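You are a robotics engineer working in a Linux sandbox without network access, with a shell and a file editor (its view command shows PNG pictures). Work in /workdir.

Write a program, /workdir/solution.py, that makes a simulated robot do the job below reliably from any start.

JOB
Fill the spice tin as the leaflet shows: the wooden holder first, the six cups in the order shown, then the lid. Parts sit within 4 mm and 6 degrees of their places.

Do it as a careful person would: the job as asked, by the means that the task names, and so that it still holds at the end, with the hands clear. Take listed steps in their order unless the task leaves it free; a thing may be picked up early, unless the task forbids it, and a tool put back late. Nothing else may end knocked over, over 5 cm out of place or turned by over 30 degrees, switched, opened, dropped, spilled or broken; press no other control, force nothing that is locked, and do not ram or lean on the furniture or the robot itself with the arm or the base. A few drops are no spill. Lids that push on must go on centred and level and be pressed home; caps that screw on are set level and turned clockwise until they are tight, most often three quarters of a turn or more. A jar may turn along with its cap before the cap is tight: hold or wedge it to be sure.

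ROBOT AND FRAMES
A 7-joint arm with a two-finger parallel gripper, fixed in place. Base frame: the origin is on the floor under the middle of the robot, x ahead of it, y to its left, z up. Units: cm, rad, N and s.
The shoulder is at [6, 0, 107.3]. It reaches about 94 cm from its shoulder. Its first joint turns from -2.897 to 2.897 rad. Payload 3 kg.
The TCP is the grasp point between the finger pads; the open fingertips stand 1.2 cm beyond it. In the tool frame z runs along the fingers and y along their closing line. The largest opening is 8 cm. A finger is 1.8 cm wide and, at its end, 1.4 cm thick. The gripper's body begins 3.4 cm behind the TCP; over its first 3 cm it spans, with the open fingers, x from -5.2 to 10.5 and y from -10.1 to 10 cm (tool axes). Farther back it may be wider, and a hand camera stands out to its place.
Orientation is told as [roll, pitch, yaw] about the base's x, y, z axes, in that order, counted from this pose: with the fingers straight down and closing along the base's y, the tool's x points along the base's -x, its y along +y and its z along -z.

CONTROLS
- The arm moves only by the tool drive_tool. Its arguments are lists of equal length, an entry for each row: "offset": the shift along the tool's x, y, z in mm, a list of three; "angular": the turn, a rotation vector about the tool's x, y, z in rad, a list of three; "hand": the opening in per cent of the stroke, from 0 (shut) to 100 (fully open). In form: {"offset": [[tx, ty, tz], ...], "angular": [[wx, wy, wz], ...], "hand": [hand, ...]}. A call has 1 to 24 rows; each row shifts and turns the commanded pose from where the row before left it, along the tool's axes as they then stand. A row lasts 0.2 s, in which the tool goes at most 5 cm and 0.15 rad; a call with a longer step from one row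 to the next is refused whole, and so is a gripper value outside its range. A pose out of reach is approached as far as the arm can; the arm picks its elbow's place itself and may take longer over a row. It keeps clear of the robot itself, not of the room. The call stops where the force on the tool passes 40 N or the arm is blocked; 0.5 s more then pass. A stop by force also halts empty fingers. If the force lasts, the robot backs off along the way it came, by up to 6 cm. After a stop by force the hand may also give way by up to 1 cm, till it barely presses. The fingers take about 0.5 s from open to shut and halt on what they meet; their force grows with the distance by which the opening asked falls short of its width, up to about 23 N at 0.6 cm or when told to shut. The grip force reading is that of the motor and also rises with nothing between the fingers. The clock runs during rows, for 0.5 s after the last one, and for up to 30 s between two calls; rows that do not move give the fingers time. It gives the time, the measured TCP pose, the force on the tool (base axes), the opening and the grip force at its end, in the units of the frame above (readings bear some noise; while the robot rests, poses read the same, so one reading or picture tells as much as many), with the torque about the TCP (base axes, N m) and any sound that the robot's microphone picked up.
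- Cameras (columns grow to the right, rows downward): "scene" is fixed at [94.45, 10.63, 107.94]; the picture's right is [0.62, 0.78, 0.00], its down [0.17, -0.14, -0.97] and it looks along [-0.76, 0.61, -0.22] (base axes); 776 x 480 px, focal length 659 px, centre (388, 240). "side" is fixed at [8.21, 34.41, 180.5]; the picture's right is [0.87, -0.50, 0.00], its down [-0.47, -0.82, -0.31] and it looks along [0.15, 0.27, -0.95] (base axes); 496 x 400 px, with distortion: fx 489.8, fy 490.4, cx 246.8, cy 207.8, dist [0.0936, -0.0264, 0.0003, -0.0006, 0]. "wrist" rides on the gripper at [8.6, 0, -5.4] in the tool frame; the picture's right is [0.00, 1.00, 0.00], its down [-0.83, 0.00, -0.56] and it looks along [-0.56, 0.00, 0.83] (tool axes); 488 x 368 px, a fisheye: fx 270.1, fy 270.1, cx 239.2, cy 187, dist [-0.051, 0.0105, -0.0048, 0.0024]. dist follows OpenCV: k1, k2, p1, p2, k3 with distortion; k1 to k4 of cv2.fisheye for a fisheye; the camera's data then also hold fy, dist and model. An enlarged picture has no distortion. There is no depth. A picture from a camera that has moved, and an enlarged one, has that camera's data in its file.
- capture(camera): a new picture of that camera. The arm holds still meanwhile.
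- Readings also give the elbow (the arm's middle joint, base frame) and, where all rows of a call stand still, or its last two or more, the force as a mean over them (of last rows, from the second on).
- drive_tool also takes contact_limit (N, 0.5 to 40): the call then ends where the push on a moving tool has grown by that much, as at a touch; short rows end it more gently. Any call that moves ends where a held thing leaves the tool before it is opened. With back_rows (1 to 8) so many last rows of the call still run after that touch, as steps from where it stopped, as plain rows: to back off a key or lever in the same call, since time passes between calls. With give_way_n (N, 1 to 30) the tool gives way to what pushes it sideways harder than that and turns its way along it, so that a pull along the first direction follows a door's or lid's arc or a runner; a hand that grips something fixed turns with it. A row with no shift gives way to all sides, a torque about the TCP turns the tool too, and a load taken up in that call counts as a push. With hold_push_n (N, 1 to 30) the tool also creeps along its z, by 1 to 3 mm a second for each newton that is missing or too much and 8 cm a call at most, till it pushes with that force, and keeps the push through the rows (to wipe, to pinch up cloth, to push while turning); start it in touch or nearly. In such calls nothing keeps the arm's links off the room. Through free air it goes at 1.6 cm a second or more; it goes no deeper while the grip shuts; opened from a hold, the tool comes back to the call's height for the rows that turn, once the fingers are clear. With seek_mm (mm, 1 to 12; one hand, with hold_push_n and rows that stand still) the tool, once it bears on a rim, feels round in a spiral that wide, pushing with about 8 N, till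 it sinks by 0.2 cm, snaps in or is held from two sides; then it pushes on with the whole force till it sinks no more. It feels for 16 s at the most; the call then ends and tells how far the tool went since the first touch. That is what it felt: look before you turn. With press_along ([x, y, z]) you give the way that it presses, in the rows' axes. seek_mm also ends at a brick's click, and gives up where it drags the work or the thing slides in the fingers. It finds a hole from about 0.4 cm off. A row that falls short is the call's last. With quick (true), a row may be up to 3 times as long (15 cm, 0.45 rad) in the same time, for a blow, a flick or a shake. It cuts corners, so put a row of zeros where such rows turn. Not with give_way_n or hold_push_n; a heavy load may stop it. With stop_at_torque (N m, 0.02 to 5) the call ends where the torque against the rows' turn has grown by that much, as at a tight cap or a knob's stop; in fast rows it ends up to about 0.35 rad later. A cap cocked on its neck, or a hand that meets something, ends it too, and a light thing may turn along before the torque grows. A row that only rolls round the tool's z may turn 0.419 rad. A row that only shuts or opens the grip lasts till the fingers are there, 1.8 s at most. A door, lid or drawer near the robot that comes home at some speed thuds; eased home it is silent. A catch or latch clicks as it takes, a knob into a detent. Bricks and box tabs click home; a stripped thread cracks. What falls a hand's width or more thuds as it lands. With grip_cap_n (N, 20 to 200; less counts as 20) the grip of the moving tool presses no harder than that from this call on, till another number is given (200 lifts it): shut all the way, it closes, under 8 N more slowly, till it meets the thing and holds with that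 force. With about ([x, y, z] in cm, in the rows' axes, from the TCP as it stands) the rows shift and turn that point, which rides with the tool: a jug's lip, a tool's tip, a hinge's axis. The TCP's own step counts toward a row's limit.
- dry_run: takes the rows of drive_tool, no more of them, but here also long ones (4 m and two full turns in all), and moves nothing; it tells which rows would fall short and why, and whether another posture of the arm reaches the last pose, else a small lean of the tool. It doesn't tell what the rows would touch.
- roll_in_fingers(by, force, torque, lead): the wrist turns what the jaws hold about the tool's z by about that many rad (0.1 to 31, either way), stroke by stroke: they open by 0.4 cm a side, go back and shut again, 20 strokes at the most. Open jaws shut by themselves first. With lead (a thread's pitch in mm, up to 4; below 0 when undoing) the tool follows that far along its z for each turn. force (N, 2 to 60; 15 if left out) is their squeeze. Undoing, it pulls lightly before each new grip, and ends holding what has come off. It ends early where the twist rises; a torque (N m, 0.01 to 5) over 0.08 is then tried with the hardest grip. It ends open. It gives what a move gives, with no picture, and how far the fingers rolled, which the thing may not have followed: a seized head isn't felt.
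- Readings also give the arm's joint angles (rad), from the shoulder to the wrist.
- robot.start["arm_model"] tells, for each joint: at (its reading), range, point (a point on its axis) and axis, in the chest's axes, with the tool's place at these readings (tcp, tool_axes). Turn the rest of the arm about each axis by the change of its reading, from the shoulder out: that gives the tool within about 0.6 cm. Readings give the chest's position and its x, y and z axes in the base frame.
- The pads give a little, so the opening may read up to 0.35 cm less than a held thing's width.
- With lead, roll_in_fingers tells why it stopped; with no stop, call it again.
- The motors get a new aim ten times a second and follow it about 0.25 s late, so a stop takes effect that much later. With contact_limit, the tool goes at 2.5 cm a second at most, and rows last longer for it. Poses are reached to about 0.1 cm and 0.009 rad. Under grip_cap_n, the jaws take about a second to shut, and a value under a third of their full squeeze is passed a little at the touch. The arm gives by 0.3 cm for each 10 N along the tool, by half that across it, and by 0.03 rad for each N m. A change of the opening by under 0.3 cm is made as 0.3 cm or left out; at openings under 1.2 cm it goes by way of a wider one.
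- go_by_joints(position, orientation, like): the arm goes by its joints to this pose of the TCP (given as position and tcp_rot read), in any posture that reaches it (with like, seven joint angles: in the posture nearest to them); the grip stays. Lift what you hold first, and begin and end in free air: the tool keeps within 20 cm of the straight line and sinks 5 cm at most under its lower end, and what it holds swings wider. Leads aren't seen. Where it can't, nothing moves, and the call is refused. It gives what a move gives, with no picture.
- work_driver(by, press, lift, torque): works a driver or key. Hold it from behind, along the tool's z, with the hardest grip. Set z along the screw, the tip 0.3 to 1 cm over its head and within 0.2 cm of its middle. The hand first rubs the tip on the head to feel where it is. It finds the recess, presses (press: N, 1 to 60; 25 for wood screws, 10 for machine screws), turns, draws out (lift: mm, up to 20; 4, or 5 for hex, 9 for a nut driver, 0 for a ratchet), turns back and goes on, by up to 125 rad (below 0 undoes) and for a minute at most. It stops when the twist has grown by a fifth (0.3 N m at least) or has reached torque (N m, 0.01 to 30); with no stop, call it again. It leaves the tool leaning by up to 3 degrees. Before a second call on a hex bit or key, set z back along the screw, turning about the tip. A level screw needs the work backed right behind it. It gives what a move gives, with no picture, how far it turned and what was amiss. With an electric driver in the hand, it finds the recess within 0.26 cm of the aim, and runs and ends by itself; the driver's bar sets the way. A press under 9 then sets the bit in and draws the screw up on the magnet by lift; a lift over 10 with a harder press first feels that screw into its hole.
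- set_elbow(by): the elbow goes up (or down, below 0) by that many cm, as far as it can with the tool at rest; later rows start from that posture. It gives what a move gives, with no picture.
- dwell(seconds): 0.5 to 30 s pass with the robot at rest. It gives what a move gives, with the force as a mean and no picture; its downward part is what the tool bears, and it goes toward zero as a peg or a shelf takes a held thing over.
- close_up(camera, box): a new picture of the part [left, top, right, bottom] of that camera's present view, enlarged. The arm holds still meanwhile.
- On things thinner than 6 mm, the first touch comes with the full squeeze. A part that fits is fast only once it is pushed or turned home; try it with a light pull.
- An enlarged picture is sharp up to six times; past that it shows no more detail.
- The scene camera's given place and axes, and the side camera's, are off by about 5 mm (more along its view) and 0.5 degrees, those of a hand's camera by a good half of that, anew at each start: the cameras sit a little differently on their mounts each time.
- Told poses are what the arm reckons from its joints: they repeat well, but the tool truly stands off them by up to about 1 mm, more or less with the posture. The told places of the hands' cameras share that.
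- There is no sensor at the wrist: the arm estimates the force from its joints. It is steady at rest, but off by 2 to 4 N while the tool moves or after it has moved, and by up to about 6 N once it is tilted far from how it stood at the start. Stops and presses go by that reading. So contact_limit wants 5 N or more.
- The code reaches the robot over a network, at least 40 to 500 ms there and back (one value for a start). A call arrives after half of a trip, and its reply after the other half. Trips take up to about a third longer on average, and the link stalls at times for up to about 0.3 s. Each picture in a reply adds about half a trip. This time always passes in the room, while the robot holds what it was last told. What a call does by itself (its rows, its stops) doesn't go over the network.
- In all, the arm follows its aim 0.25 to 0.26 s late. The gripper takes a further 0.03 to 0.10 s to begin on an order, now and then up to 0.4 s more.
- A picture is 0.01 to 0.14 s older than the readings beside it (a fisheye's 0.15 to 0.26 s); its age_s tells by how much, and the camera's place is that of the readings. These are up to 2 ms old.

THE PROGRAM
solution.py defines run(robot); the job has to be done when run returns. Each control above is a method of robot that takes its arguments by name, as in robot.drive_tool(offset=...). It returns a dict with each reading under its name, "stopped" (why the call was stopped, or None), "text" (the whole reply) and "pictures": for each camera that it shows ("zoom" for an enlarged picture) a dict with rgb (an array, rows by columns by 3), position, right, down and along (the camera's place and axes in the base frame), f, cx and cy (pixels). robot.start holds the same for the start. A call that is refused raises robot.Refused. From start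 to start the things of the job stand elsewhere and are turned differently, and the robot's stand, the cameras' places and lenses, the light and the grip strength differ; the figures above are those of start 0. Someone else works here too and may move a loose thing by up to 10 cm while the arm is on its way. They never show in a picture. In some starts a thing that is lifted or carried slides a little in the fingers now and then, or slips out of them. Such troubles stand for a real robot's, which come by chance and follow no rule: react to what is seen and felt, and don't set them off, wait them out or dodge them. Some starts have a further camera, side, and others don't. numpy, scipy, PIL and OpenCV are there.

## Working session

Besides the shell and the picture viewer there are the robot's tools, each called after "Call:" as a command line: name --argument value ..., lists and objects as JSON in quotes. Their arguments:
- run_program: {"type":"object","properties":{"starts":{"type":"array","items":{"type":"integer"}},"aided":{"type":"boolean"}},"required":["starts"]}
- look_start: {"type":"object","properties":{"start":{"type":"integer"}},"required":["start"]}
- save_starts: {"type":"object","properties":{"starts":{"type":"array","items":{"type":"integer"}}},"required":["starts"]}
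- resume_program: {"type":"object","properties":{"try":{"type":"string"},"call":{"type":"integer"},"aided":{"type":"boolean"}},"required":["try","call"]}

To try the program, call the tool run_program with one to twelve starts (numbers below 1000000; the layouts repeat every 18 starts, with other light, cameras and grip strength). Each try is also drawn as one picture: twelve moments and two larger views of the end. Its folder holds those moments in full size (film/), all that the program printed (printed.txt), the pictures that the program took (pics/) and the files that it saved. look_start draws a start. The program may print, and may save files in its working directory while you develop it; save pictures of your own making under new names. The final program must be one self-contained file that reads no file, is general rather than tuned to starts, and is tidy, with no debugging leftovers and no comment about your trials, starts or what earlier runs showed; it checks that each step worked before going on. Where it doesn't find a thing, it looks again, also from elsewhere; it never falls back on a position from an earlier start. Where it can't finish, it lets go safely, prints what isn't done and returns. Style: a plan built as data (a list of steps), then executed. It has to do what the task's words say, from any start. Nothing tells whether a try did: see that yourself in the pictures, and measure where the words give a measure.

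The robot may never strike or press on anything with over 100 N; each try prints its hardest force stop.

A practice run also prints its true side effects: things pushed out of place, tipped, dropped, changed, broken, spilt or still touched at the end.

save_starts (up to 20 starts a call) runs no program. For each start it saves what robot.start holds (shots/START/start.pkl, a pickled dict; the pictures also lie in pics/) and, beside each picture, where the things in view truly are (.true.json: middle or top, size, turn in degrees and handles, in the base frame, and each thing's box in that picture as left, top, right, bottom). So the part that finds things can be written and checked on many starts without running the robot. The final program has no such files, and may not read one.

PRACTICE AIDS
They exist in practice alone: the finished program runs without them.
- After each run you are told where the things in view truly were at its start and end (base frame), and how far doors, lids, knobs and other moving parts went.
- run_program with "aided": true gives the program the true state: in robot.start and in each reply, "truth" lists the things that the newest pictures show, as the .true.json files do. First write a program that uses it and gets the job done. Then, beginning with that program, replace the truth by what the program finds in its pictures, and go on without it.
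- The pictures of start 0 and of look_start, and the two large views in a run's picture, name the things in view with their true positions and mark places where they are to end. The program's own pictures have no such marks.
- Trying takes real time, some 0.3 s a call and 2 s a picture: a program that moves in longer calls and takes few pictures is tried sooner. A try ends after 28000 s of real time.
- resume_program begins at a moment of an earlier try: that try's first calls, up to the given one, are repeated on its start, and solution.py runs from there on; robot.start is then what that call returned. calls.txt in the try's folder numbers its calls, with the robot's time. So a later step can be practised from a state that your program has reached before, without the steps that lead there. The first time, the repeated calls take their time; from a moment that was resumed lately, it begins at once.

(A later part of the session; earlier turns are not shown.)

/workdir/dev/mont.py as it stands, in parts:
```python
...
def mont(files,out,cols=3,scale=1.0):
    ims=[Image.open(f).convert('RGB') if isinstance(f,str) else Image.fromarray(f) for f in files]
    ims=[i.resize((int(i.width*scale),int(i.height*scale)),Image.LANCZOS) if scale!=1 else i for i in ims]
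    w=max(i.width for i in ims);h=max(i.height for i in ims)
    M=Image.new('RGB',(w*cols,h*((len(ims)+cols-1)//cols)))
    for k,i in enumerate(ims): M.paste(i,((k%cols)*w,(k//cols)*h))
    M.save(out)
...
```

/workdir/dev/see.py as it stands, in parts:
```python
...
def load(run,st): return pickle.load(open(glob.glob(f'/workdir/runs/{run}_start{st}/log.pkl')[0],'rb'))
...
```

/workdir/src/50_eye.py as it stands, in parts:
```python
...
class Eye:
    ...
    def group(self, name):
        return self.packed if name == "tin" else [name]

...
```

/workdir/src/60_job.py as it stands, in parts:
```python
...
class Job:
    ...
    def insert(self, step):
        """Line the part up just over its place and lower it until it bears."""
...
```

```bash
cd /workdir && grep -n -B6 -A6 "force on the tool\|passed\|40 N" runs/009_start0/dev.txt | cut -c1-250 | head -40; sed -n '/#44 /,/#52 /p' runs/009_start3/dev.txt | cut -c1-250
```

```text
34-#18 bring hold OK q [0.93] at [13.63 74.98 82.42] d [-0.  0. -0.] tilt [-0.3 -0.1] yaw -0.0 f270 TRUE err [ 0.03 -0.02  0.12] tilt 0 inhand [ 0.01 -0.01  1.88]
35-#19 bring tin OK q [0.86, 0.84, 0.86] at [20.84 72.66 79.12] d [ 0.09  0.04 -0.14] tilt [-0. -0.] yaw -0.0 f161 TRUE err [0.14 0.06 0.02] tilt 0
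36-     mv bring t69 n6  to [20.83 72.68 84.25] tw -0.37 lean -0.00 err [-0.   -0.    0.01] 0.004 F [-2.3  1.6 -0.5] op 2.5 j7 0.17  
37-     mv insert t70 n3 {'contact_limit': 7} to [20.83 72.67 83.45] tw -0.37 lean -0.00 err [-0.   -0.01 -0.05] 0.004 F [-2.1  1.6  0.5] op 2.5 j7 0.17  
38-#20 insert hold OK q [0.98] at [20.84 72.64 81.25] d [ 0.   -0.   -0.32] tilt [0.1 0.3] yaw 2.4 f270 TRUE err [0.04 0.04 0.15] tilt 0 inhand [ 0.01 -0.02  2.2 ]
39-     mv insert t72 n2  to [20.84 72.67 83.85] tw -0.41 lean 0.00 err [ 0.01 -0.02  0.02] 0.002 F [-2.2 -0.2 -0.1] op 2.5 j7 0.21  
40:     mv insert t85 n52 {'contact_limit': 6} to [20.87 72.7  78.28] tw -0.41 lean 0.00 err [0.04 0.01 0.3 ] 0.002 F [0.5 1.6 2. ] op 2.5 j7 0.20 stopped in row 4: the force on the tool changed by as much a 
41-#21 insert hold OK q [0.79, 0.79, 0.79] at [20.88 72.68 76.09] d [-0.01  0.    0.01] tilt [ 0.  -0.3] yaw 0.0 f270 TRUE err [-0.02 -0.02  0.09] tilt 0 inhand [ 0.02 -0.01  2.19]
42-     mv let_go t87 n2  to [20.87 72.71 78.28] tw -0.41 lean 0.00 err [-0.    0.01  0.  ] 0.000 F [0.  1.6 1.6] op 4.9 j7 0.20  
43-     mv let_go t90 n7  to [20.82 72.71 80.24] tw -0.41 lean 0.00 err [-0.05  0.01 -0.04] 0.000 F [0.4 1.  1.4] op 4.9 j7 0.20  
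44-     mv let_go t91 n6  to [20.85 72.69 88.25] tw -0.41 lean 0.00 err [-0.01 -0.01 -0.02] 0.000 F [-0.8  1.8  1.2] op 4.9 j7 0.22  
45-     mv let_go t93 n2  to [20.86 72.69 88.26] tw -0.41 lean 0.00 err [-0.   -0.01 -0.01] 0.000 F [-0.6  1.8  1.3] op 8.0 j7 0.22  
46-#22 check hold OK q [0.85, 0.86, 0.86] at [20.84 72.73 76.11] d [-0.03  0.05  0.08] tilt [ 0.  -0.1] yaw -0.1 f358 TRUE err [-0.06  0.03  0.11] tilt 0
--
60-     mv bring t119 n2  to [20.56 78.85 85.12] tw 0.14 lean 0.11 err [ 0.02 -0.02 -0.01] 0.006 F [-1.3  0.8  0.1] op 5.16 j7 -0.27  
61-     mv insert t122 n11 {'contact_limit': 7} to [20.6  78.81 81.04] tw 0.14 lean 0.11 err [ 0.06 -0.06 -0.1 ] 0.006 F [-1.5  0.8  1.3] op 5.16 j7 -0.27  
62-#29 insert chil OK q [0.94] at [20.62 78.84 81.08] d [-0. -0. -0.] tilt [ 0.2 -0.3] yaw -0.0 f614 TRUE err [0.02 0.04 0.08] tilt 0 inhand [-0.04 -0.02 -0.03]
63-#30 insert tin+hold OK q [0.68, 0.69, 0.68] at [20.78 72.66 79.1 ] d [ 0.05 -0.01 -0.13] tilt [ 0. -0.] yaw 0.1 f270 TRUE err [0.08 0.06 0.  ] tilt 0
64-#31 insert hold OK q [0.77, 0.77, 0.77] at [20.89 72.7  76.05] d [0. 0. 0.] tilt [ 0. -0.] yaw 0.0 f270 TRUE err [-0.01  0.    0.05] tilt 0
65-     mv insert t126 n2  to [20.58 78.81 80.9 ] tw 0.15 lean 0.10 err [-0.   -0.05 -0.11] 0.004 F [-0.9  0.9  0.4] op 5.16 j7 -0.27  
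66:     mv insert t131 n25 {'contact_limit': 6} to [20.6  78.85 78.65] tw 0.15 lean 0.10 err [ 0.02 -0.01  0.29] 0.003 F [-0.5  0.5  2.2] op 5.16 j7 -0.28 stopped in row 24: the force on the tool changed by as much  
67-#32 insert chil OK q [0.99] at [20.62 78.89 78.69] d [ 0.  0. -0.] tilt [0.1 0.1] yaw 0.0 f614 TRUE err [ 0.02 -0.01  0.09] tilt 0 inhand [-0.04 -0.02 -0.03]
68-     mv let_go t133 n2  to [20.6  78.85 78.64] tw 0.15 lean 0.10 err [ 0.    0.   -0.01] 0.000 F [-0.7  0.9  1.8] op 6.85 j7 -0.28  
69-     mv let_go t136 n7  to [20.63 78.86 80.59] tw 0.15 lean 0.10 err [ 0.03  0.01 -0.06] 0.000 F [-1.6  0.6  1.5] op 6.85 j7 -0.28  
70-     mv let_go t137 n6  to [20.62 78.83 88.63] tw 0.15 lean 0.10 err [ 0.02 -0.02 -0.01] 0.000 F [-0.1  1.8 -0.1] op 6.85 j7 -0.27  
71-     mv let_go t139 n2  to [20.62 78.83 88.61] tw 0.15 lean 0.10 err [ 0.01 -0.02 -0.03] 0.000 F [-0.1  1.9 -0.1] op 7.96 j7 -0.27  
72-#33 check chil OK q [1.0] at [20.62 78.87 78.7 ] d [-0.   -0.01  0.05] tilt [ 0.1 -0.2] yaw -0.0 f1196 TRUE err [0.02 0.07 0.1 ] tilt 0
--
86-     mv bring t164 n2  to [26.14 76.07 85.03] tw -0.92 lean 0.05 err [ 0.06  0.03 -0.08] 0.005 F [-2.1  1.6  1.2] op 5.1 j7 0.75  
87-     mv insert t167 n12 {'contact_limit': 7} to [26.17 76.09 81.06] tw -0.92 lean 0.05 err [ 0.09  0.05 -0.03] 0.005 F [0.1 1.6 2.9] op 5.1 j7 0.75  
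88-#40 insert turm OK q [0.85, 0.85, 0.86] at [26.16 76.07 81.08] d [ 0.  0. -0.] tilt [-0.2 -0.2] yaw -0.0 f612 TRUE err [-0.04  0.07  0.08] tilt 0 inhand [ 0.01 -0.02 -0.02]
89-#41 insert tin+hold+chil OK q [0.64, 0.64, 0.64] at [20.77 72.65 79.08] d [ 0.02  0.03 -0.09] tilt [-0. -0.] yaw -0.0 f270 TRUE err [ 0.07  0.05 -0.02] tilt 0
90-#42 insert hold OK q [0.67, 0.68, 0.68] at [20.89 72.7  76.03] d [0.02 0.01 0.  ] tilt [ 0. -0.] yaw -0.2 f270 TRUE err [-0.01  0.    0.03] tilt 0
91-     mv insert t172 n2  to [26.16 76.09 81.07] tw -0.92 lean 0.05 err [0.04 0.02 0.06] 0.005 F [0.  1.5 2.9] op 5.1 j7 0.75  
92:     mv insert t177 n26 {'contact_limit': 6} to [26.04 76.03 78.68] tw -0.92 lean 0.05 err [-0.08 -0.04  0.32] 0.003 F [-0.7  1.3  3.7] op 5.1 j7 0.76 stopped in row 24: the force on the tool changed by as much  
93-#43 insert turm OK q [0.97] at [26.03 76.01 78.7 ] d [-0.  0.  0.] tilt [-0.  -0.1] yaw 0.0 f612 TRUE err [-0.07  0.01  0.1 ] tilt 0 inhand [ 0.02 -0.02 -0.02]
94-     mv let_go t179 n2  to [26.04 76.03 78.67] tw -0.92 lean 0.05 err [ 0.    0.   -0.01] 0.000 F [-0.9  1.6  3.2] op 6.5 j7 0.76  
95-     mv let_go t181 n7  to [26.07 76.05 80.65] tw -0.92 lean 0.05 err [ 0.03  0.02 -0.03] 0.000 F [-2.8  0.3  0.2] op 6.5 j7 0.75  
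96-     mv let_go t183 n6  to [26.06 76.1  88.66] tw -0.92 lean 0.05 err [ 0.02  0.07 -0.01] 0.006 F [0.9 2.5 1.7] op 6.5 j7 0.76  
97-     mv let_go t185 n2  to [26.06 76.1  88.67] tw -0.92 lean 0.05 err [ 0.01  0.06 -0.  ] 0.005 F [0.8 2.5 1.7] op 8.0 j7 0.76  
#44 check turm OK q [1.0] at [15.78 78.19 78.79] d [0.   0.03 0.04] tilt [ 0.  -0.1] yaw 0.0 f1172 TRUE err [-0.22  0.09  0.19] tilt 0
#45 check tin+hold+chil OK q [0.84, 0.85, 0.85] at [11.11 74.1  79.27] d [0.   0.01 0.04] tilt [-0.  0.] yaw 0.1 f270 TRUE err [-0.19  0.1   0.17] tilt 0
     mv pick t175 n16  to [34.05 51.08 86.64] tw -0.03 lean 0.00 err [-0.15 -0.07 -0.09] 0.006 F [0.6 0.7 1. ] op 8.0 j7 -0.02  
#46 pick cumi OK q [1.0] at [34.01 51.33 78.4 ] d [-0.19  0.18 -0.33] tilt [-0. -0.] yaw -0.0 f1025 TRUE err [-0.09  0.03  0.2 ] tilt 0 inhand [-0.18  0.16  8.24]
     mv pick t177 n3  to [33.94 51.23 82.32] tw -0.03 lean 0.00 err [-0.07 -0.1  -0.08] 0.006 F [ 0.1 -0.2  1.1] op 7.49 j7 -0.02  
     mv pick t181 n17 {'contact_limit': 7} to [33.95 51.23 78.47] tw -0.03 lean 0.00 err [-0.06 -0.1   0.07] 0.006 F [1.5 0.3 1.5] op 7.49 j7 -0.05  
#47 pick cumi OK q [0.99] at [34.05 51.32 78.4 ] d [ 0.04 -0.01  0.  ] tilt [ 0. -0.] yaw 0.0 f699 TRUE err [-0.05  0.02  0.2 ] tilt 0 inhand [-0.13 -0.04  0.07]
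     mv pick t182 n2  to [33.95 51.22 78.36] tw -0.03 lean 0.00 err [-0.1  -0.1  -0.04] 0.006 F [ 0.8 -0.9  1.9] op 7.49 j7 -0.05  
     mv pick t184 n2  to [33.99 51.23 78.38] tw -0.03 lean 0.00 err [-0.04 -0.08 -0.02] 0.005 F [ 1.2 -0.6  0.9] op 5.03 j7 -0.05  
     mv pick t185 n6  to [34.   51.24 85.05] tw -0.03 lean 0.00 err [-0.03 -0.06 -0.04] 0.004 F [ 0.5  1.1 -0.3] op 5.03 j7 -0.03  
#48 pick cumi OK q [0.93] at [34.04 51.31 85.07] d [-0.02 -0.02 -0.  ] tilt [ 0.2 -0.1] yaw -0.0 f598 TRUE err [-0.16  0.01  0.17] tilt 0 inhand [-0.08 -0.   -0.02]
     mv bring t192 n27  to [ 6.44 70.16 85.04] tw 2.19 lean 0.00 err [-0.05 -0.03 -0.04] 0.002 F [1.6 0.  0.7] op 5.03 j7 -1.98  
#49 bring cumi OK q [0.93] at [ 6.37 70.12 85.06] d [-0.  0.  0.] tilt [ 0.1 -0. ] yaw -0.0 f594 TRUE err [-0.13  0.02  0.26] tilt 0 inhand [-0.08 -0.01 -0.02]
#50 bring tin+hold+chil+turm OK q [0.78, 0.79, 0.78] at [11.15 74.11 79.24] d [ 0.04  0.01 -0.03] tilt [-0.  0.] yaw -0.1 f270 TRUE err [-0.15  0.11  0.14] tilt 0
     mv bring t195 n2  to [ 6.55 70.18 85.04] tw 2.19 lean 0.00 err [ 0.02 -0.03 -0.01] 0.002 F [1.1 0.3 1.5] op 5.03 j7 -1.98  
     mv insert t198 n11 {'contact_limit': 7} to [ 6.52 70.22 81.14] tw 2.19 lean 0.00 err [-0.01  0.01 -0.01] 0.002 F [ 0.3 -0.9  0.8] op 5.03 j7 -1.96  
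#51 insert cumi OK q [0.93] at [ 6.45 70.18 81.16] d [-0.  0.  0.] tilt [ 0.1 -0. ] yaw -0.0 f598 TRUE err [-0.05  0.08  0.26] tilt 0 inhand [-0.08 -0.01 -0.02]
#52 insert tin+hold+chil+turm OK q [0.76, 0.76, 0.76] at [11.17 74.14 79.25] d [0.02 0.03 0.01] tilt [-0.  0.] yaw -0.0 f270 TRUE err [-0.13  0.14  0.15] tilt 0
```

```bash
cd /workdir && grep -h "mv " runs/00[89]*/dev.txt | grep -o "stopped.*" | cut -c1-90 | sed 's/row [0-9]*/row N/' | sort | uniq -c; grep -n -B5 -A5 "mv pick t[0-9]* n2  to.*stopped" runs/009*/dev.txt | cut -c1-270 | head -40; grep -h "TRUE err" runs/009*/dev.txt | grep " OK " | grep "insert" | python -c "
import sys,re,numpy as np
E=np.array([[float(x) for x in re.search(r'TRUE err \[(.*?)\]',l).group(1).split()] for l in sys.stdin]); print(np.percentile(abs(E),[50,90,99,100],axis=0))"; head -c 1500 runs/009_start0/calls.txt
```

```text
     98 stopped in row N: the force on the tool changed by as much  
     11 stopped in row N: the force on the tool changed by as much a 
      1 stopped in row N: the force on the tool passed its limit at  
      1 stopped in row N: the held thing left the tool; the command 
      5 stopped in row N: the held thing left the tool; the commande 
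runs/009_start0/dev.txt-101-#46 pick cumi OK q [1.0] at [-12.62  52.35  78.26] d [-0.09  0.32 -0.06] tilt [ 0. -0.] yaw 0.0 f1030 TRUE err [-0.02  0.05  0.06] tilt 0 inhand [-0.28 -0.03  8.05]
runs/009_start0/dev.txt-102-     mv pick t194 n3  to [-12.68  52.36  82.33] tw 0.01 lean -0.00 err [-0.06  0.01  0.07] 0.004 F [-2.6  2.2  0.5] op 7.5 j7 -0.12  
runs/009_start0/dev.txt-103-     mv pick t198 n17 {'contact_limit': 7} to [-12.62  52.38  78.26] tw 0.01 lean -0.00 err [-0.    0.03  0.  ] 0.004 F [-2.7  2.8  2.2] op 7.5 j7 -0.10  
runs/009_start0/dev.txt-104-#47 pick cumi OK q [0.98] at [-12.61  52.37  78.27] d [0.01 0.02 0.01] tilt [ 0. -0.] yaw 0.0 f706 TRUE err [-0.01  0.07  0.07] tilt 0 inhand [ 0.01 -0.   -0.01]
runs/009_start0/dev.txt-105-     mv pick t199 n2  to [-12.62  52.38  78.27] tw 0.01 lean -0.00 err [-0.01  0.01 -0.  ] 0.004 F [-2.6  2.8  2.1] op 7.5 j7 -0.10  
runs/009_start0/dev.txt:106:     mv pick t200 n2  to [-12.63  52.35  78.3 ] tw 0.01 lean -0.00 err [-0.02 -0.02  0.03] 0.003 F [-2.8  1.6  6.5] op 5.01 j7 -0.10 stopped in row 1: the force on the tool passed its limit at  
runs/009_start0/dev.txt-107-     mv pick t202 n6  to [-12.7   52.36  85.06] tw 0.01 lean -0.00 err [-0.07  0.01 -0.07] 0.000 F [-1.4  1.7  0.3] op 5.01 j7 -0.07  
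runs/009_start0/dev.txt-108-#48 pick cumi OK q [0.92] at [-12.68  52.35  85.03] d [ 0.   -0.02 -0.  ] tilt [-0.  -0.1] yaw 0.0 f616 TRUE err [0.02 0.05 0.03] tilt 0 inhand [ 0.01 -0.02  0.03]
runs/009_start0/dev.txt-109-     mv bring t210 n27  to [15.68 69.3  85.07] tw 2.20 lean -0.00 err [ 0.03  0.01 -0.06] 0.001 F [-1.1  1.4  2.4] op 4.99 j7 -2.14  
runs/009_start0/dev.txt-110-#49 bring cumi OK q [0.94] at [15.57 69.26 85.03] d [-0.11 -0.06 -0.02] tilt [-1.1 -0.9] yaw -0.0 f618 TRUE err [-0.03 -0.04  0.13] tilt 1 inhand [-0.12 -0.02  0.04]
runs/009_start0/dev.txt-111-#50 bring tin+hold+chil+turm OK q [0.71, 0.7, 0.71] at [20.77 72.65 79.1 ] d [ 0.03  0.03 -0.05] tilt [-0. -0.] yaw -0.1 f270 TRUE err [0.07 0.05 0.  ] tilt 0
[[0.04 0.04 0.06]
 [0.1  0.09 0.16]
 [0.18 0.13 0.25]
 [0.22 0.14 0.27]]
1 5.6 s drive_tool
2 6.9 s drive_tool
3 7.2 s capture
4 7.9 s close_up
5 8.9 s close_up
6 9.8 s close_up
7 11.1 s close_up
8 12.1 s close_up
9 13.9 s close_up
10 15.0 s close_up
11 16.1 s close_up
12 17.1 s close_up
13 21.1 s drive_tool
14 21.3 s close_up
15 26.4 s drive_tool
16 26.6 s close_up
17 31.5 s drive_tool
18 31.7 s close_up
19 36.5 s drive_tool
20 36.8 s close_up
21 41.8 s drive_tool
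22 42.0 s close_up
23 48.1 s drive_tool
24 50.5 s drive_tool
25 50.7 s close_up
26 52.4 s drive_tool
27 56.7 s drive_tool
28 56.9 s capture
29 58.4 s drive_tool
30 60.2 s drive_tool
31 62.2 s drive_tool
32 62.4 s capture
33 65.6 s drive_tool
34 65.8 s capture
35 66.3 s close_up
36 69.2 s drive_tool
37 70.5 s drive_tool
38 70.7 s capture
39 72.3 s drive_tool
40 77.8 s drive_tool
41 83.3 s drive_tool
42 84.9 s drive_tool
43 85.1 s capture
44 87.3 s drive_tool
45 89.5 s drive_tool
46 91.4 s drive_tool
47 92.7 s drive_tool
48 93.0 s close_up
49 93.9 s capture
50 98.8 s drive_tool
51 99.0 s close_up
52 101.0 s drive_tool
53 105.1 s drive_tool
54 105.3 s close_up
55 106.8 s drive_tool
56 108.2 s drive_tool
57 110.1 s drive_tool
58 110.3 s close_up
59 115.5 s drive_tool
60 115.7 s close_up
61 116.5 s capture
62 118.6 s drive_tool
63 121.6 s drive_tool
64 121.8 s close_up
65 122.5 s capture
66 123.8 s capture
67 125.6 s drive_tool
68 131.3 s drive_tool
69 131.5 s close_up
70 133.4 s drive_tool
71 135.5 s drive_tool
72 137.4 s drive_tool
73 138.8 s drive_tool
74 139.0 s close_up
75 139.7 s captu
```

```bash
cd /workdir && for d in runs/008* runs/009_start{1,2,3,6,11,12,13}; do echo $d; tac $d/dev.txt | sed '/bring lid/q' | tac | grep -v let_go | cut -c1-200 | head -12; done | sed 's/+hold+chil+turm+cumi+fenn+salt+must//' | head -75
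```

```text
runs/008_start8
#93 bring lid OK q [1.0] at [72.73 33.54 81.53] d [-0.   -0.01  0.  ] tilt [ 0.1 -0. ] yaw -0.0 f270 TRUE err [ 0.03 -0.06  0.23] tilt 0 inhand [-0.92  0.04  1.54]
#94 bring tin OK q [0.58, 0.61, 0.61] at [70.16 41.53 79.01] d [-0.03  0.03 -0.03] tilt [0. 0.] yaw -0.0 f270 TRUE err [ 0.06  0.03 -0.09] tilt 0
     mv bring t403 n6  to [70.04 41.47 83.36] tw 3.21 lean -0.60 err [-0.01 -0.02  0.  ] 0.004 F [ 1.8  1.3 -2.4] op 2.48 j7 -2.50  
     mv insert t404 n3 {'contact_limit': 7} to [70.07 41.48 82.52] tw 3.21 lean -0.60 err [ 0.02 -0.01  0.02] 0.004 F [ 0.2  2.1 -1.3] op 2.48 j7 -2.49  
#95 insert lid OK q [0.96] at [70.16 41.51 80.72] d [-0.02 -0.01 -0.01] tilt [-0.1 -0.1] yaw 0.0 f270 TRUE err [0.06 0.01 0.22] tilt 0 inhand [-0.95  0.04  1.53]
     mv insert t406 n2  to [70.07 41.47 82.52] tw 3.21 lean -0.60 err [-0.01 -0.04  0.01] 0.004 F [ 0.3  2.3 -1.3] op 2.48 j7 -2.49  
     mv insert t410 n17 {'contact_limit': 6} to [70.09 41.53 81.22] tw 3.21 lean -0.60 err [0.01 0.02 0.36] 0.003 F [2.5 1.2 0.2] op 2.48 j7 -2.48 stopped in row 16: the force on the tool changed by a
#96 insert lid OK q [0.95] at [70.17 41.56 79.42] d [-0.    0.01  0.  ] tilt [0.4 0.1] yaw 0.0 f270 TRUE err [-0.03 -0.04  0.12] tilt 0 inhand [-0.95  0.03  1.53]
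     mv press t415 n16 {'contact_limit': 20.0} to [70.1  41.55 81.2 ] tw 3.21 lean -0.61 err [0.01 0.02 0.98] 0.009 F [ 0.3 -1.2 13.8] op 2.48 j7 -2.46  
#97 check lid OK q [0.9, 0.91] at [70.13 41.58 79.38] d [-0.06 -0.01  0.07] tilt [ 0.5 -0.4] yaw 0.0 f388 TRUE err [ 0.03 -0.02  0.08] tilt 0
     mv withdraw/free_hand t424 n2  to [70.09 41.52 90.3 ] tw 3.21 lean -0.60 err [-0.01  0.    0.02] 0.000 F [ 0.9  0.1 -2.4] op 7.97 j7 -2.59  
     mv withdraw/free_hand t426 n2  to [70.09 41.52 90.3 ] tw 3.21 lean -0.60 err [-0.01  0.    0.01] 0.000 F [ 1.   0.2 -2.4] op 7.97 j7 -2.59  
runs/008_start9
#93 bring lid OK q [0.78, 0.78, 0.78] at [33.19 59.08 81.55] d [-0.02  0.   -0.  ] tilt [-0.2  0.3] yaw -0.0 f270 TRUE err [-0.01  0.08  0.25] tilt 0 inhand [0.02 0.02 1.85]
#94 bring tin OK q [0.71, 0.7, 0.7] at [26.14 63.57 79.1 ] d [-0.06  0.04 -0.01] tilt [ 0. -0.] yaw 0.2 f241 TRUE err [-0.06  0.17 -0.  ] tilt 0
     mv bring t408 n6  to [26.16 63.64 83.39] tw 0.08 lean 0.00 err [-0.    0.05 -0.05] 0.003 F [ 1.4 -2.5  0.5] op 2.46 j7 -0.11  
     mv insert t409 n3 {'contact_limit': 7} to [26.15 63.65 82.55] tw 0.08 lean 0.00 err [-0.01  0.06 -0.1 ] 0.003 F [ 1.3 -0.9  1.4] op 2.46 j7 -0.11  
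#95 insert lid OK q [0.73, 0.73, 0.74] at [26.16 63.65 80.68] d [ 0.03  0.01 -0.02] tilt [-0.1 -0. ] yaw 0.0 f270 TRUE err [0.06 0.15 0.18] tilt 0 inhand [ 0.   -0.    1.87]
     mv insert t412 n2  to [26.14 63.65 82.56] tw 0.08 lean 0.00 err [ 0.    0.07 -0.11] 0.002 F [ 1.3 -0.8  1.5] op 2.46 j7 -0.11  
     mv insert t415 n17 {'contact_limit': 6} to [26.15 63.63 81.33] tw 0.08 lean 0.00 err [0.01 0.05 0.31] 0.002 F [ 0.1 -0.8  0.8] op 2.46 j7 -0.11 stopped in row 14: the force on the tool changed by
#96 insert lid OK q [0.71, 0.7, 0.71] at [26.15 63.63 79.46] d [-0.01 -0.    0.01] tilt [-0.1  0. ] yaw 0.0 f270 TRUE err [0.05 0.13 0.16] tilt 0 inhand [0.01 0.01 1.86]
     mv press t420 n16 {'contact_limit': 20.0} to [26.15 63.64 81.32] tw 0.08 lean 0.00 err [0.   0.01 0.99] 0.000 F [ 0.1 -2.4  4.8] op 2.46 j7 -0.11 stopped in row 14: the force on the tool changed 
#97 check lid OK q [0.79, 0.79, 0.78] at [26.15 63.67 79.42] d [0.   0.03 0.03] tilt [ 0.1 -0.1] yaw 0.0 f334 TRUE err [0.05 0.17 0.12] tilt 0
     mv withdraw/free_hand t429 n2  to [26.16 63.6  91.26] tw 0.08 lean 0.00 err [ 0.01 -0.03 -0.04] 0.001 F [ 0.  -2.  -0.3] op 7.97 j7 -0.10  
     mv withdraw/free_hand t430 n2  to [26.16 63.6  91.26] tw 0.08 lean 0.00 err [ 0.01 -0.02 -0.03] 0.000 F [ 0.  -2.  -0.3] op 7.97 j7 -0.10  
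runs/009_start1
#111 bring lid OK q [0.75, 0.75, 0.74] at [22.39 67.06 81.71] d [-0.    0.   -0.02] tilt [0.4 0.2] yaw -0.0 f270 TRUE err [-0.01  0.06  0.06] tilt 0 inhand [0.03 0.02 1.83]
#112 bring tin OK q [0.73, 0.76, 0.76] at [14.61 70.16 79.11] d [-0.13  0.11  0.06] tilt [-0.  0.] yaw -0.6 f155 TRUE err [-0.19  0.06  0.01] tilt 0
     mv bring t487 n6  to [14.64 70.2  83.61] tw 0.08 lean 0.00 err [ 0.01  0.01 -0.03] 0.002 F [ 3.3  1.3 -0.4] op 2.48 j7 0.03  
     mv insert t488 n3 {'contact_limit': 7} to [14.69 70.16 82.67] tw 0.08 lean 0.00 err [ 0.06 -0.03  0.03] 0.002 F [ 2.9 -1.5  2.3] op 2.48 j7 0.03  
#113 insert lid OK q [0.71, 0.71, 0.71] at [14.67 70.14 80.84] d [0.01 0.01 0.  ] tilt [-0.1  0.1] yaw -0.0 f270 TRUE err [ 0.07  0.04 -0.01] tilt 0 inhand [0.02 0.01 1.83]
     mv insert t490 n2  to [14.69 70.17 82.68] tw 0.08 lean 0.00 err [ 0.06 -0.01  0.04] 0.003 F [ 2.9 -1.4  2.3] op 2.48 j7 0.03  
     mv insert t494 n17 {'contact_limit': 6} to [14.62 70.26 81.22] tw 0.08 lean 0.00 err [-0.01  0.08  0.23] 0.003 F [ 3.1 -3.5  4.5] op 2.48 j7 0.04  
#114 insert lid OK q [0.72, 0.72, 0.71] at [14.6  70.24 79.39] d [ 0.  0. -0.] tilt [-0.   0.2] yaw 0.0 f270 TRUE err [ 0.    0.04 -0.06] tilt 0 inhand [0.02 0.01 1.83]
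     mv press t499 n16 {'contact_limit': 20.0} to [14.64 70.3  81.22] tw 0.08 lean 0.01 err [0.01 0.11 1.19] 0.005 F [ 2.9 -8.5 21.3] op 2.48 j7 0.04  
     mv press t500 n2  to [14.64 70.3  81.22] tw 0.08 lean 0.01 err [0. 0. 0.] 0.000 F [ 2.9 -4.   6.4] op 2.48 j7 0.04  
#115 check lid OK q [0.82, 0.8, 0.81] at [14.64 70.27 79.35] d [ 0.01 -0.02 -0.07] tilt [-0.1 -0.1] yaw 0.0 f318 TRUE err [ 0.04  0.07 -0.1 ] tilt 0
     mv withdraw/free_hand t509 n2  to [14.59 70.26 90.93] tw 0.08 lean 0.01 err [-0.04 -0.03 -0.18] 0.000 F [ 1.7 -1.3 -0.3] op 7.99 j7 0.02  
runs/009_start2
#102 bring lid OK q [0.73, 0.73, 0.75] at [32.26 70.75 81.86] d [0.09 0.01 0.02] tilt [ 0.3 -0.3] yaw 0.0 f270 TRUE err [0.06 0.05 0.11] tilt 0 inhand [ 0.52 -0.1   1.58]
#103 bring tin OK q [0.67, 0.66, 0.67] at [24.91 74.79 79.19] d [-0.01  0.02  0.11] tilt [0. 0.] yaw 0.1 f179 TRUE err [-0.09  0.09  0.09] tilt 0
     mv bring t464 n6  to [24.76 74.71 83.49] tw 0.08 lean 0.34 err [-0.03 -0.05 -0.03] 0.003 F [-1.1  0.6 -0.6] op 2.5 j7 -0.04  
     mv insert t466 n3 {'contact_limit': 7} to [24.8  74.74 82.55] tw 0.07 lean 0.35 err [ 0.01 -0.02 -0.  ] 0.003 F [-0.8 -1.1 -0.2] op 2.5 j7 -0.04  
#104 insert lid OK q [0.63, 0.64, 0.67] at [24.91 74.77 80.84] d [-0.02  0.01 -0.05] tilt [0.1 0. ] yaw 0.0 f270 TRUE err [ 0.11  0.07 -0.01] tilt 1 inhand [ 0.53 -0.08  1.63]
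     mv insert t468 n2  to [24.8  74.74 82.56] tw 0.07 lean 0.34 err [-0.   -0.01 -0.05] 0.004 F [-0.7 -1.  -0.1] op 2.5 j7 -0.04  
     mv insert t472 n17 {'contact_limit': 6} to [24.81 74.74 81.11] tw 0.08 lean 0.35 err [ 0.01 -0.01  0.15] 0.006 F [-1.5 -0.6  3.5] op 2.5 j7 -0.04  
#105 insert lid OK q [0.65, 0.65, 0.65] at [24.91 74.78 79.38] d [ 0.    0.01 -0.02] tilt [ 0.4 -0.1] yaw 0.0 f270 TRUE err [ 0.01  0.08 -0.07] tilt 0 inhand [ 0.53 -0.09  1.65]
     mv press t477 n16 {'contact_limit': 20.0} to [24.82 74.75 81.1 ] tw 0.07 lean 0.35 err [ 0.02 -0.    1.12] 0.008 F [-2.1 -2.3 17.3] op 2.5 j7 -0.04  
     mv press t478 n2  to [24.81 74.64 81.08] tw 0.07 lean 0.35 err [-0.01 -0.11 -0.02] 0.000 F [-1.3  2.2  4. ] op 2.5 j7 -0.04  
#106 check lid OK q [0.65, 0.66, 0.65] at [24.88 74.67 79.3 ] d [-0.04 -0.03 -0.19] tilt [ 0.5 -0.1] yaw 0.0 f270 TRUE err [ 0.08  0.07 -0.15] tilt 0
     mv withdraw/free_hand t488 n2  to [24.85 74.68 90.9 ] tw 0.08 lean 0.35 err [ 0.02 -0.02 -0.12] 0.001 F [-0.5 -0.2  0.2] op 8.01 j7 -0.04  
runs/009_start3
#93 bring lid OK q [0.72, 0.71, 0.75] at [18.99 71.53 81.69] d [-0.01  0.   -0.01] tilt [-0.1  0.1] yaw -0.0 f270 TRUE err [-0.11  0.03  0.24] tilt 0 inhand [0.39 0.01 1.8 ]
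#94 bring tin OK q [0.76, 0.76, 0.76] at [11.07 74.08 79.36] d [-0.1  -0.04  0.01] tilt [-0.  0.] yaw -0.0 f168 TRUE err [-0.23  0.08  0.26] tilt 0
     mv bring t375 n6  to [11.07 74.11 83.56] tw 0.08 lean 0.20 err [-0.01  0.   -0.04] 0.003 F [ 0.6 -1.  -1.3] op 2.46 j7 -0.04  
     mv insert t376 n3 {'contact_limit': 7} to [11.07 74.08 82.84] tw 0.08 lean 0.20 err [-0.01 -0.03 -0.06] 0.003 F [-1.4  1.   0.7] op 2.46 j7 -0.04  
#95 insert lid OK q [0.65, 0.66, 0.65] at [11.07 74.06 80.97] d [ 0.01  0.01 -0.03] tilt [-0.  -0.2] yaw 0.0 f270 TRUE err [-0.13 -0.04  0.22] tilt 0 inhand [0.39 0.01 1.83]
     mv insert t378 n2  to [11.08 74.09 82.91] tw 0.08 lean 0.20 err [ 0.01 -0.01 -0.02] 0.004 F [-0.9  0.1  0. ] op 2.46 j7 -0.04  
     mv insert t382 n17 {'contact_limit': 6} to [11.03 74.18 81.45] tw 0.08 lean 0.20 err [-0.04  0.08  0.17] 0.005 F [1.5 0.7 2. ] op 2.46 j7 -0.04 stopped in row 17: the force on the tool changed by
#96 insert lid OK q [0.62, 0.63, 0.62] at [11.02 74.16 79.58] d [-0.   -0.01  0.01] tilt [0.3 0.1] yaw 0.0 f270 TRUE err [-0.18 -0.04  0.13] tilt 0 inhand [0.4  0.01 1.82]
     mv press t387 n16 {'contact_limit': 20.0} to [11.05 74.26 81.45] tw 0.08 lean 0.21 err [0.02 0.08 1.  ] 0.006 F [ 0.6 -3.7 18. ] op 2.46 j7 -0.03  
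     mv press t388 n2  to [11.05 74.26 81.45] tw 0.08 lean 0.21 err [0. 0. 0.] 0.002 F [ 0.9 -0.2  5.5] op 2.46 j7 -0.03  
#97 check lid OK q [0.78, 0.77, 0.79] at [10.99 74.23 79.57] d [-0.06 -0.02 -0.08] tilt [0.2 0.1] yaw 0.0 f283 TRUE err [-0.21  0.03  0.12] tilt 0
     mv withdraw/free_hand t396 n2  to [11.03 74.19 91.24] tw 0.08 lean 0.21 err [-0.01 -0.04 -0.13] 0.000 F [-0.5 -0.9 -0.1] op 7.96 j7 -0.04  
runs/009_start6
#117 bring lid OK q [0.78, 0.79, 0.79] at [21.13 64.63 81.72] d [-0.02  0.    0.  ] tilt [0.2 0.4] yaw -0.0 f270 TRUE err [-0.07  0.03  0.17] tilt 0 inhand [0.   0.02 1.81]
#118 bring tin OK q [0.62, 0.61, 0.61] at [13.29 67.07 79.22] d [-0.06  0.07  0.03] tilt [0. 0.] yaw 0.2 f237 TRUE err [-0.01  0.07  0.12] tilt 0
     mv bring t594 n6  to [13.28 67.04 83.61] tw 0.16 lean 0.00 err [-0.02 -0.02  0.02] 0.004 F [ 1.2  1.5 -2. ] op 2.49 j7 0.16  
     mv insert t595 n3 {'contact_limit': 7} to [13.3  67.04 82.68] tw 0.16 lean 0.00 err [-0.   -0.02 -0.04] 0.005 F [ 0.5  0.9 -1.5] op 2.49 j7 0.16  
#119 insert lid OK q [0.71, 0.7, 0.7] at [13.3  67.05 80.86] d [ 0.01  0.01 -0.02] tilt [-0.2  0.3] yaw 0.0 f270 TRUE err [-0.1   0.05  0.11] tilt 0 inhand [-0.01  0.    1.82]
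     mv insert t598 n2  to [13.31 67.04 82.68] tw 0.16 lean 0.00 err [ 0.02 -0.   -0.06] 0.006 F [ 0.5  0.9 -1.5] op 2.49 j7 0.16  
     mv insert t602 n17 {'contact_limit': 6} to [13.31 67.02 81.36] tw 0.16 lean 0.00 err [ 0.02 -0.02  0.27] 0.004 F [-1.   0.2 -0.7] op 2.49 j7 0.17 stopped in row 17: the force on the tool changed 
#120 insert lid OK q [0.68, 0.68, 0.68] at [13.3  67.03 79.55] d [-0.01 -0.    0.01] tilt [-0.  0.] yaw 0.0 f270 TRUE err [0.   0.03 0.1 ] tilt 0 inhand [-0.01  0.01  1.81]
     mv press t607 n16 {'contact_limit': 20.0} to [13.3  67.14 81.36] tw 0.16 lean 0.01 err [-0.01  0.12  1.  ] 0.005 F [0.  1.2 0.8] op 2.49 j7 0.17 stopped in row 16: the force on the tool changed b
```

View /workdir/start0/pics/000_side.png

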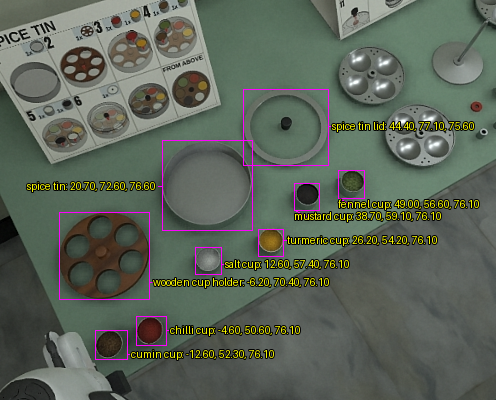

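View /workdir/start0/pics/000_scene.png

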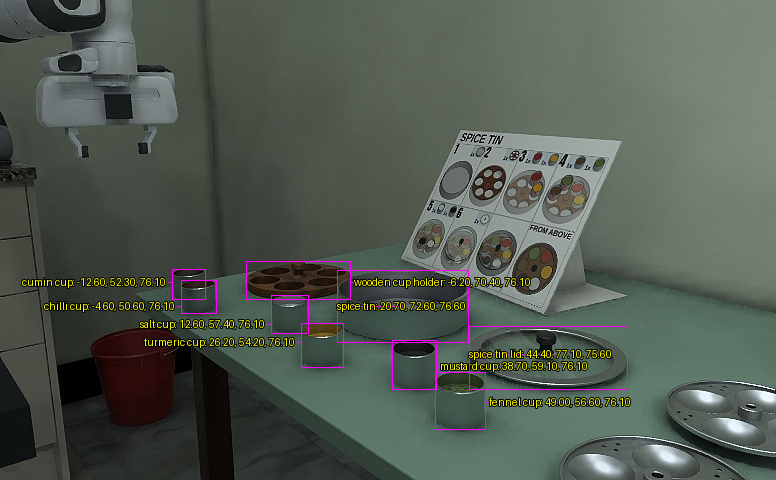

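```bash
cd /workdir && ls . shots shots/0 shots/0/pics; python -c "
import json;d=json.load(open('shots/0/pics/000_scene.true.json'))
for t in (d if isinstance(d,list) else d.get('things',d)): print(t)" | cut -c1-330
```

```text
.:
build.sh
dev
old
pics
runs
shots
solution.py
src
start0

shots:
0
1
10
11
12
13
14
15
16
17
2
3
4
5
6
7
8
9

shots/0:
pics
start.pkl

shots/0/pics:
000_scene.json
000_scene.png
000_scene.true.json
000_side.json
000_side.png
000_side.true.json
000_wrist.json
000_wrist.png
000_wrist.true.json
{'name': 'spice tin', 'centre': [20.7, 72.6, 76.6], 'size': [20.0, 20.0, 5.2], 'yaw': 180.0, 'tilt': 0, 'foot_top_z': [74.0, 79.2], 'box': [337, 270, 468, 342]}
{'name': 'wooden cup holder', 'centre': [-6.2, 70.4, 76.1], 'size': [18.9, 18.9, 4.3], 'yaw': -167.0, 'tilt': 0, 'foot_top_z': [74.0, 78.3], 'box': [246, 261, 350, 299]}
{'name': 'turmeric cup', 'centre': [26.2, 54.2, 76.1], 'size': [5.2, 5.2, 4.2], 'yaw': -119.0, 'tilt': 0, 'foot_top_z': [74.0, 78.2], 'box': [301, 323, 343, 367]}
{'name': 'chilli cup', 'centre': [-4.6, 50.6, 76.1], 'size': [5.2, 5.2, 4.2], 'yaw': -162.0, 'tilt': 0, 'foot_top_z': [74.0, 78.2], 'box': [181, 280, 216, 313]}
{'name': 'fennel cup', 'centre': [49.0, 56.6, 76.1], 'size': [5.2, 5.2, 4.2], 'yaw': -144.0, 'tilt': 0, 'foot_top_z': [74.0, 78.2], 'box': [435, 372, 485, 429]}
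{'name': 'cumin cup', 'centre': [-12.6, 52.3, 76.1], 'size': [5.2, 5.2, 4.2], 'yaw': -83.0, 'tilt': 0, 'foot_top_z': [74.0, 78.2], 'box': [172, 269, 205, 299]}
{'name': 'mustard cup', 'centre': [38.7, 59.1, 76.1], 'size': [5.2, 5.2, 4.2], 'yaw': -15.0, 'tilt': 0, 'foot_top_z': [74.0, 78.2], 'box': [392, 340, 436, 389]}
{'name': 'salt cup', 'centre': [12.6, 57.4, 76.1], 'size': [5.2, 5.2, 4.2], 'yaw': 114.0, 'tilt': 0, 'foot_top_z': [74.0, 78.2], 'box': [271, 295, 308, 333]}
{'name': 'spice tin lid', 'centre': [44.4, 77.1, 75.6], 'size': [20.1, 20.1, 3.3], 'yaw': 82.0, 'tilt': 0, 'foot_top_z': [74.0, 77.3], 'box': [469, 326, 627, 389]}
```

```bash
cd /workdir && python -c "
import json,glob,numpy as np
for s in range(18):
    T={}
    for f in glob.glob(f'shots/{s}/pics/*.true.json'):
        d=json.load(open(f))
        for t in (d if isinstance(d,list) else d.get('things',d)): T[t['name']]=t
    t=T['spice tin']; c=np.array([T[k]['centre'][:2] for k in T if k.endswith(' cup')])
    print(s,t['centre'],t['yaw'],'az %.0f'%np.degrees(np.arctan2(t['centre'][1],t['centre'][0]-6)),'holder',T.get('wooden cup holder',{}).get('centre'),'lid',T.get('spice tin lid',{}).get('centre'),len(T))
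"; ls pics | head -30; ls old old/*
```

```text
0 [20.7, 72.6, 76.6] 180.0 az 79 holder [-6.2, 70.4, 76.1] lid [44.4, 77.1, 75.6] 9
1 [14.8, 70.0, 76.6] -168.0 az 83 holder [-9.6, 70.4, 76.1] lid [40.8, 68.8, 75.6] 9
2 [25.0, 74.7, 76.6] -177.0 az 76 holder [-1.0, 67.9, 76.1] lid [50.8, 72.2, 75.6] 9
3 [11.3, 74.0, 76.6] 165.0 az 86 holder [-14.8, 73.1, 76.1] lid [38.4, 74.9, 75.6] 9
4 [18.0, 71.3, 76.6] -176.0 az 80 holder [-10.5, 68.2, 76.1] lid [44.9, 70.0, 75.6] 9
5 [21.2, 70.6, 76.6] 176.0 az 78 holder [-3.5, 72.2, 76.1] lid [50.6, 71.2, 75.6] 9
6 [13.3, 67.0, 76.6] 84.0 az 84 holder [-13.3, 67.4, 76.1] lid [40.7, 68.1, 75.6] 9
7 [23.0, 66.5, 76.6] 180.0 az 76 holder [0.6, 62.2, 76.1] lid [46.0, 68.1, 75.6] 9
8 [70.1, 41.5, 76.6] -48.0 az 33 holder [54.1, 69.5, 76.1] lid [89.2, 26.4, 75.6] 9
9 [26.2, 63.4, 76.6] 174.0 az 72 holder [0.8, 58.8, 76.1] lid [52.0, 61.6, 75.6] 9
10 [21.0, 60.4, 76.6] 169.0 az 76 holder [-5.4, 59.6, 76.1] lid [50.8, 56.1, 75.6] 10
11 [17.1, 56.0, 76.6] -172.0 az 79 holder [-7.8, 59.8, 76.1] lid [43.3, 63.6, 75.6] 9
12 [22.5, 62.6, 76.6] -90.0 az 75 holder [-1.0, 64.5, 76.1] lid [44.8, 61.4, 75.6] 9
13 [54.2, 28.4, 76.6] -131.0 az 31 holder [37.8, 44.6, 76.1] lid [75.1, 13.4, 75.6] 9
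14 [29.9, 65.5, 76.6] -174.0 az 70 holder [4.6, 65.5, 76.1] lid [56.6, 64.4, 75.6] 9
15 [18.6, 69.6, 76.6] -179.0 az 80 holder [-7.6, 70.1, 76.1] lid [42.8, 69.8, 75.6] 9
16 [8.9, 73.3, 76.6] -179.0 az 88 holder [-16.8, 73.6, 76.1] lid [33.4, 71.5, 75.6] 9
17 [15.4, 69.8, 76.6] 176.0 az 82 holder [-8.6, 68.3, 76.1] lid [40.2, 73.8, 75.6] 9
old:
src_v0

old/src_v0:
10_geometry.py
20_vision.py
30_arm.py
```

```bash
cd /workdir && cat dev/mont.py; python - <<'E'
import sys; sys.path.insert(0,'dev')
from mont import mont
import cv2,pickle,numpy as np
ims=[]
for s in (0,6,12,13):
    for c in ('scene',):
        im=cv2.imread(f'shots/{s}/pics/000_{c}.png')[...,::-1].copy(); cv2.putText(im,str(s),(5,25),0,.8,(255,255,0),2); ims.append(im)
mont(ims,'/tmp/a.png',2,1)
E
```

```text
import sys
from PIL import Image
def mont(files,out,cols=3,scale=1.0):
    ims=[Image.open(f).convert('RGB') if isinstance(f,str) else Image.fromarray(f) for f in files]
    ims=[i.resize((int(i.width*scale),int(i.height*scale)),Image.LANCZOS) if scale!=1 else i for i in ims]
    w=max(i.width for i in ims);h=max(i.height for i in ims)
    M=Image.new('RGB',(w*cols,h*((len(ims)+cols-1)//cols)))
    for k,i in enumerate(ims): M.paste(i,((k%cols)*w,(k//cols)*h))
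    M.save(out)
if __name__=='__main__': mont(sys.argv[4:],sys.argv[1],int(sys.argv[2]),float(sys.argv[3]))
```

View /tmp/a.png

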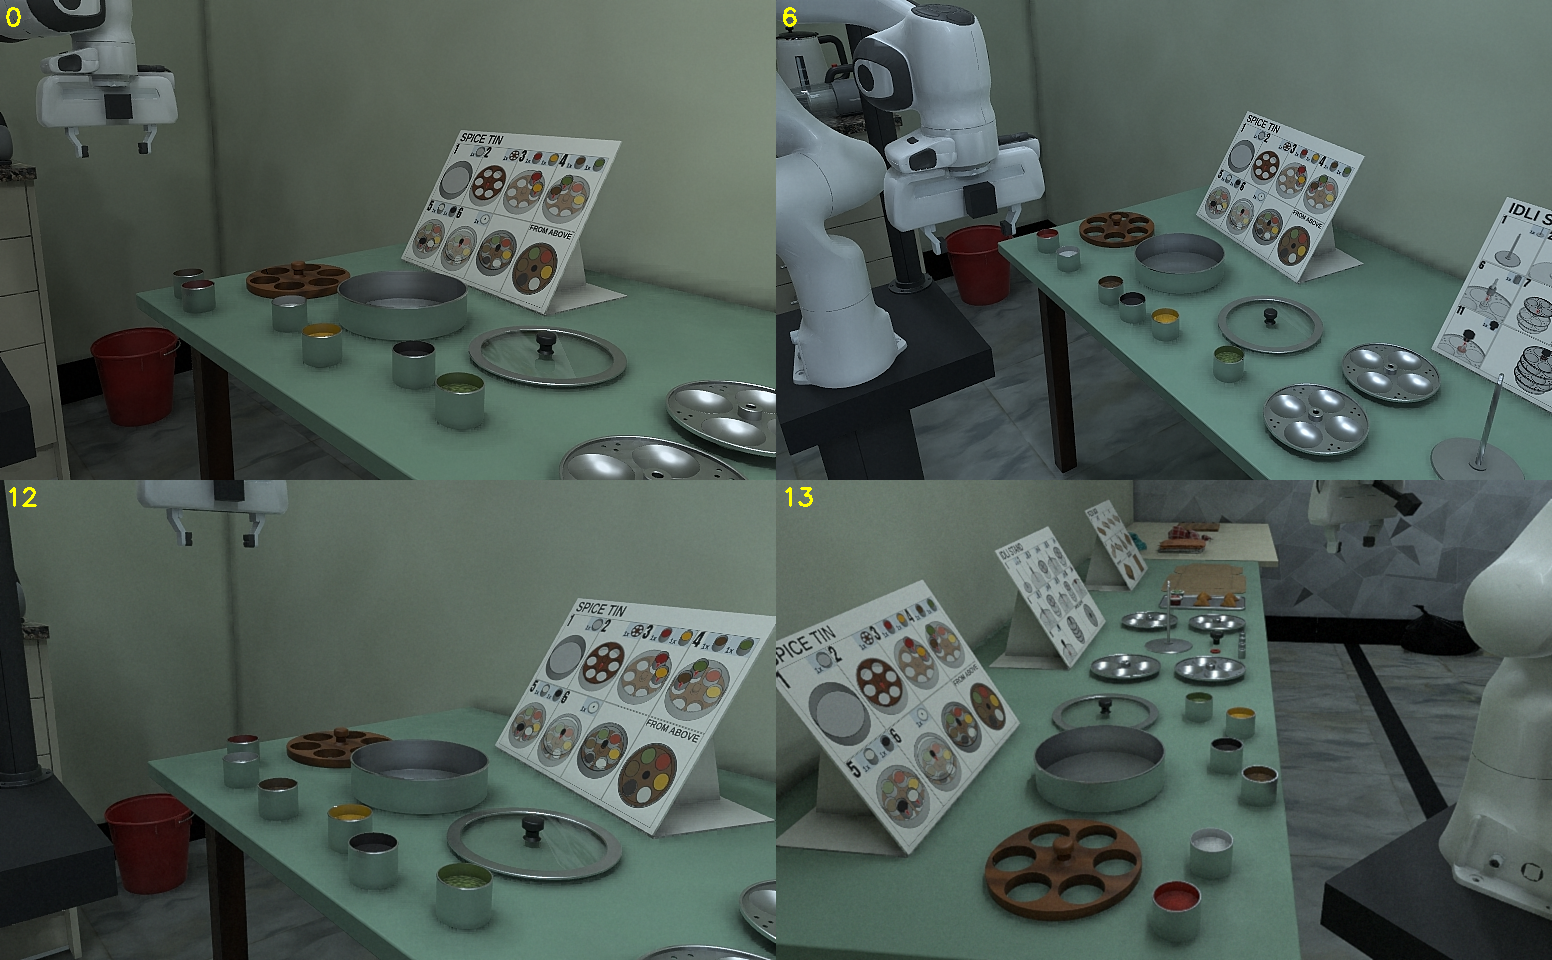

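```bash
cd /workdir && python - <<'E'
import cv2,numpy as np
im=cv2.imread('shots/0/pics/000_scene.png')
H=cv2.getPerspectiveTransform(np.float32([[460,130],[622,141],[545,315],[401,259]]),np.float32([[0,0],[900,0],[900,636],[0,636]]))
cv2.imwrite('/tmp/a.png',cv2.convertScaleAbs(cv2.warpPerspective(im,H,(900,636),flags=cv2.INTER_CUBIC),alpha=1.5))
E
```

```text
(no output)
```

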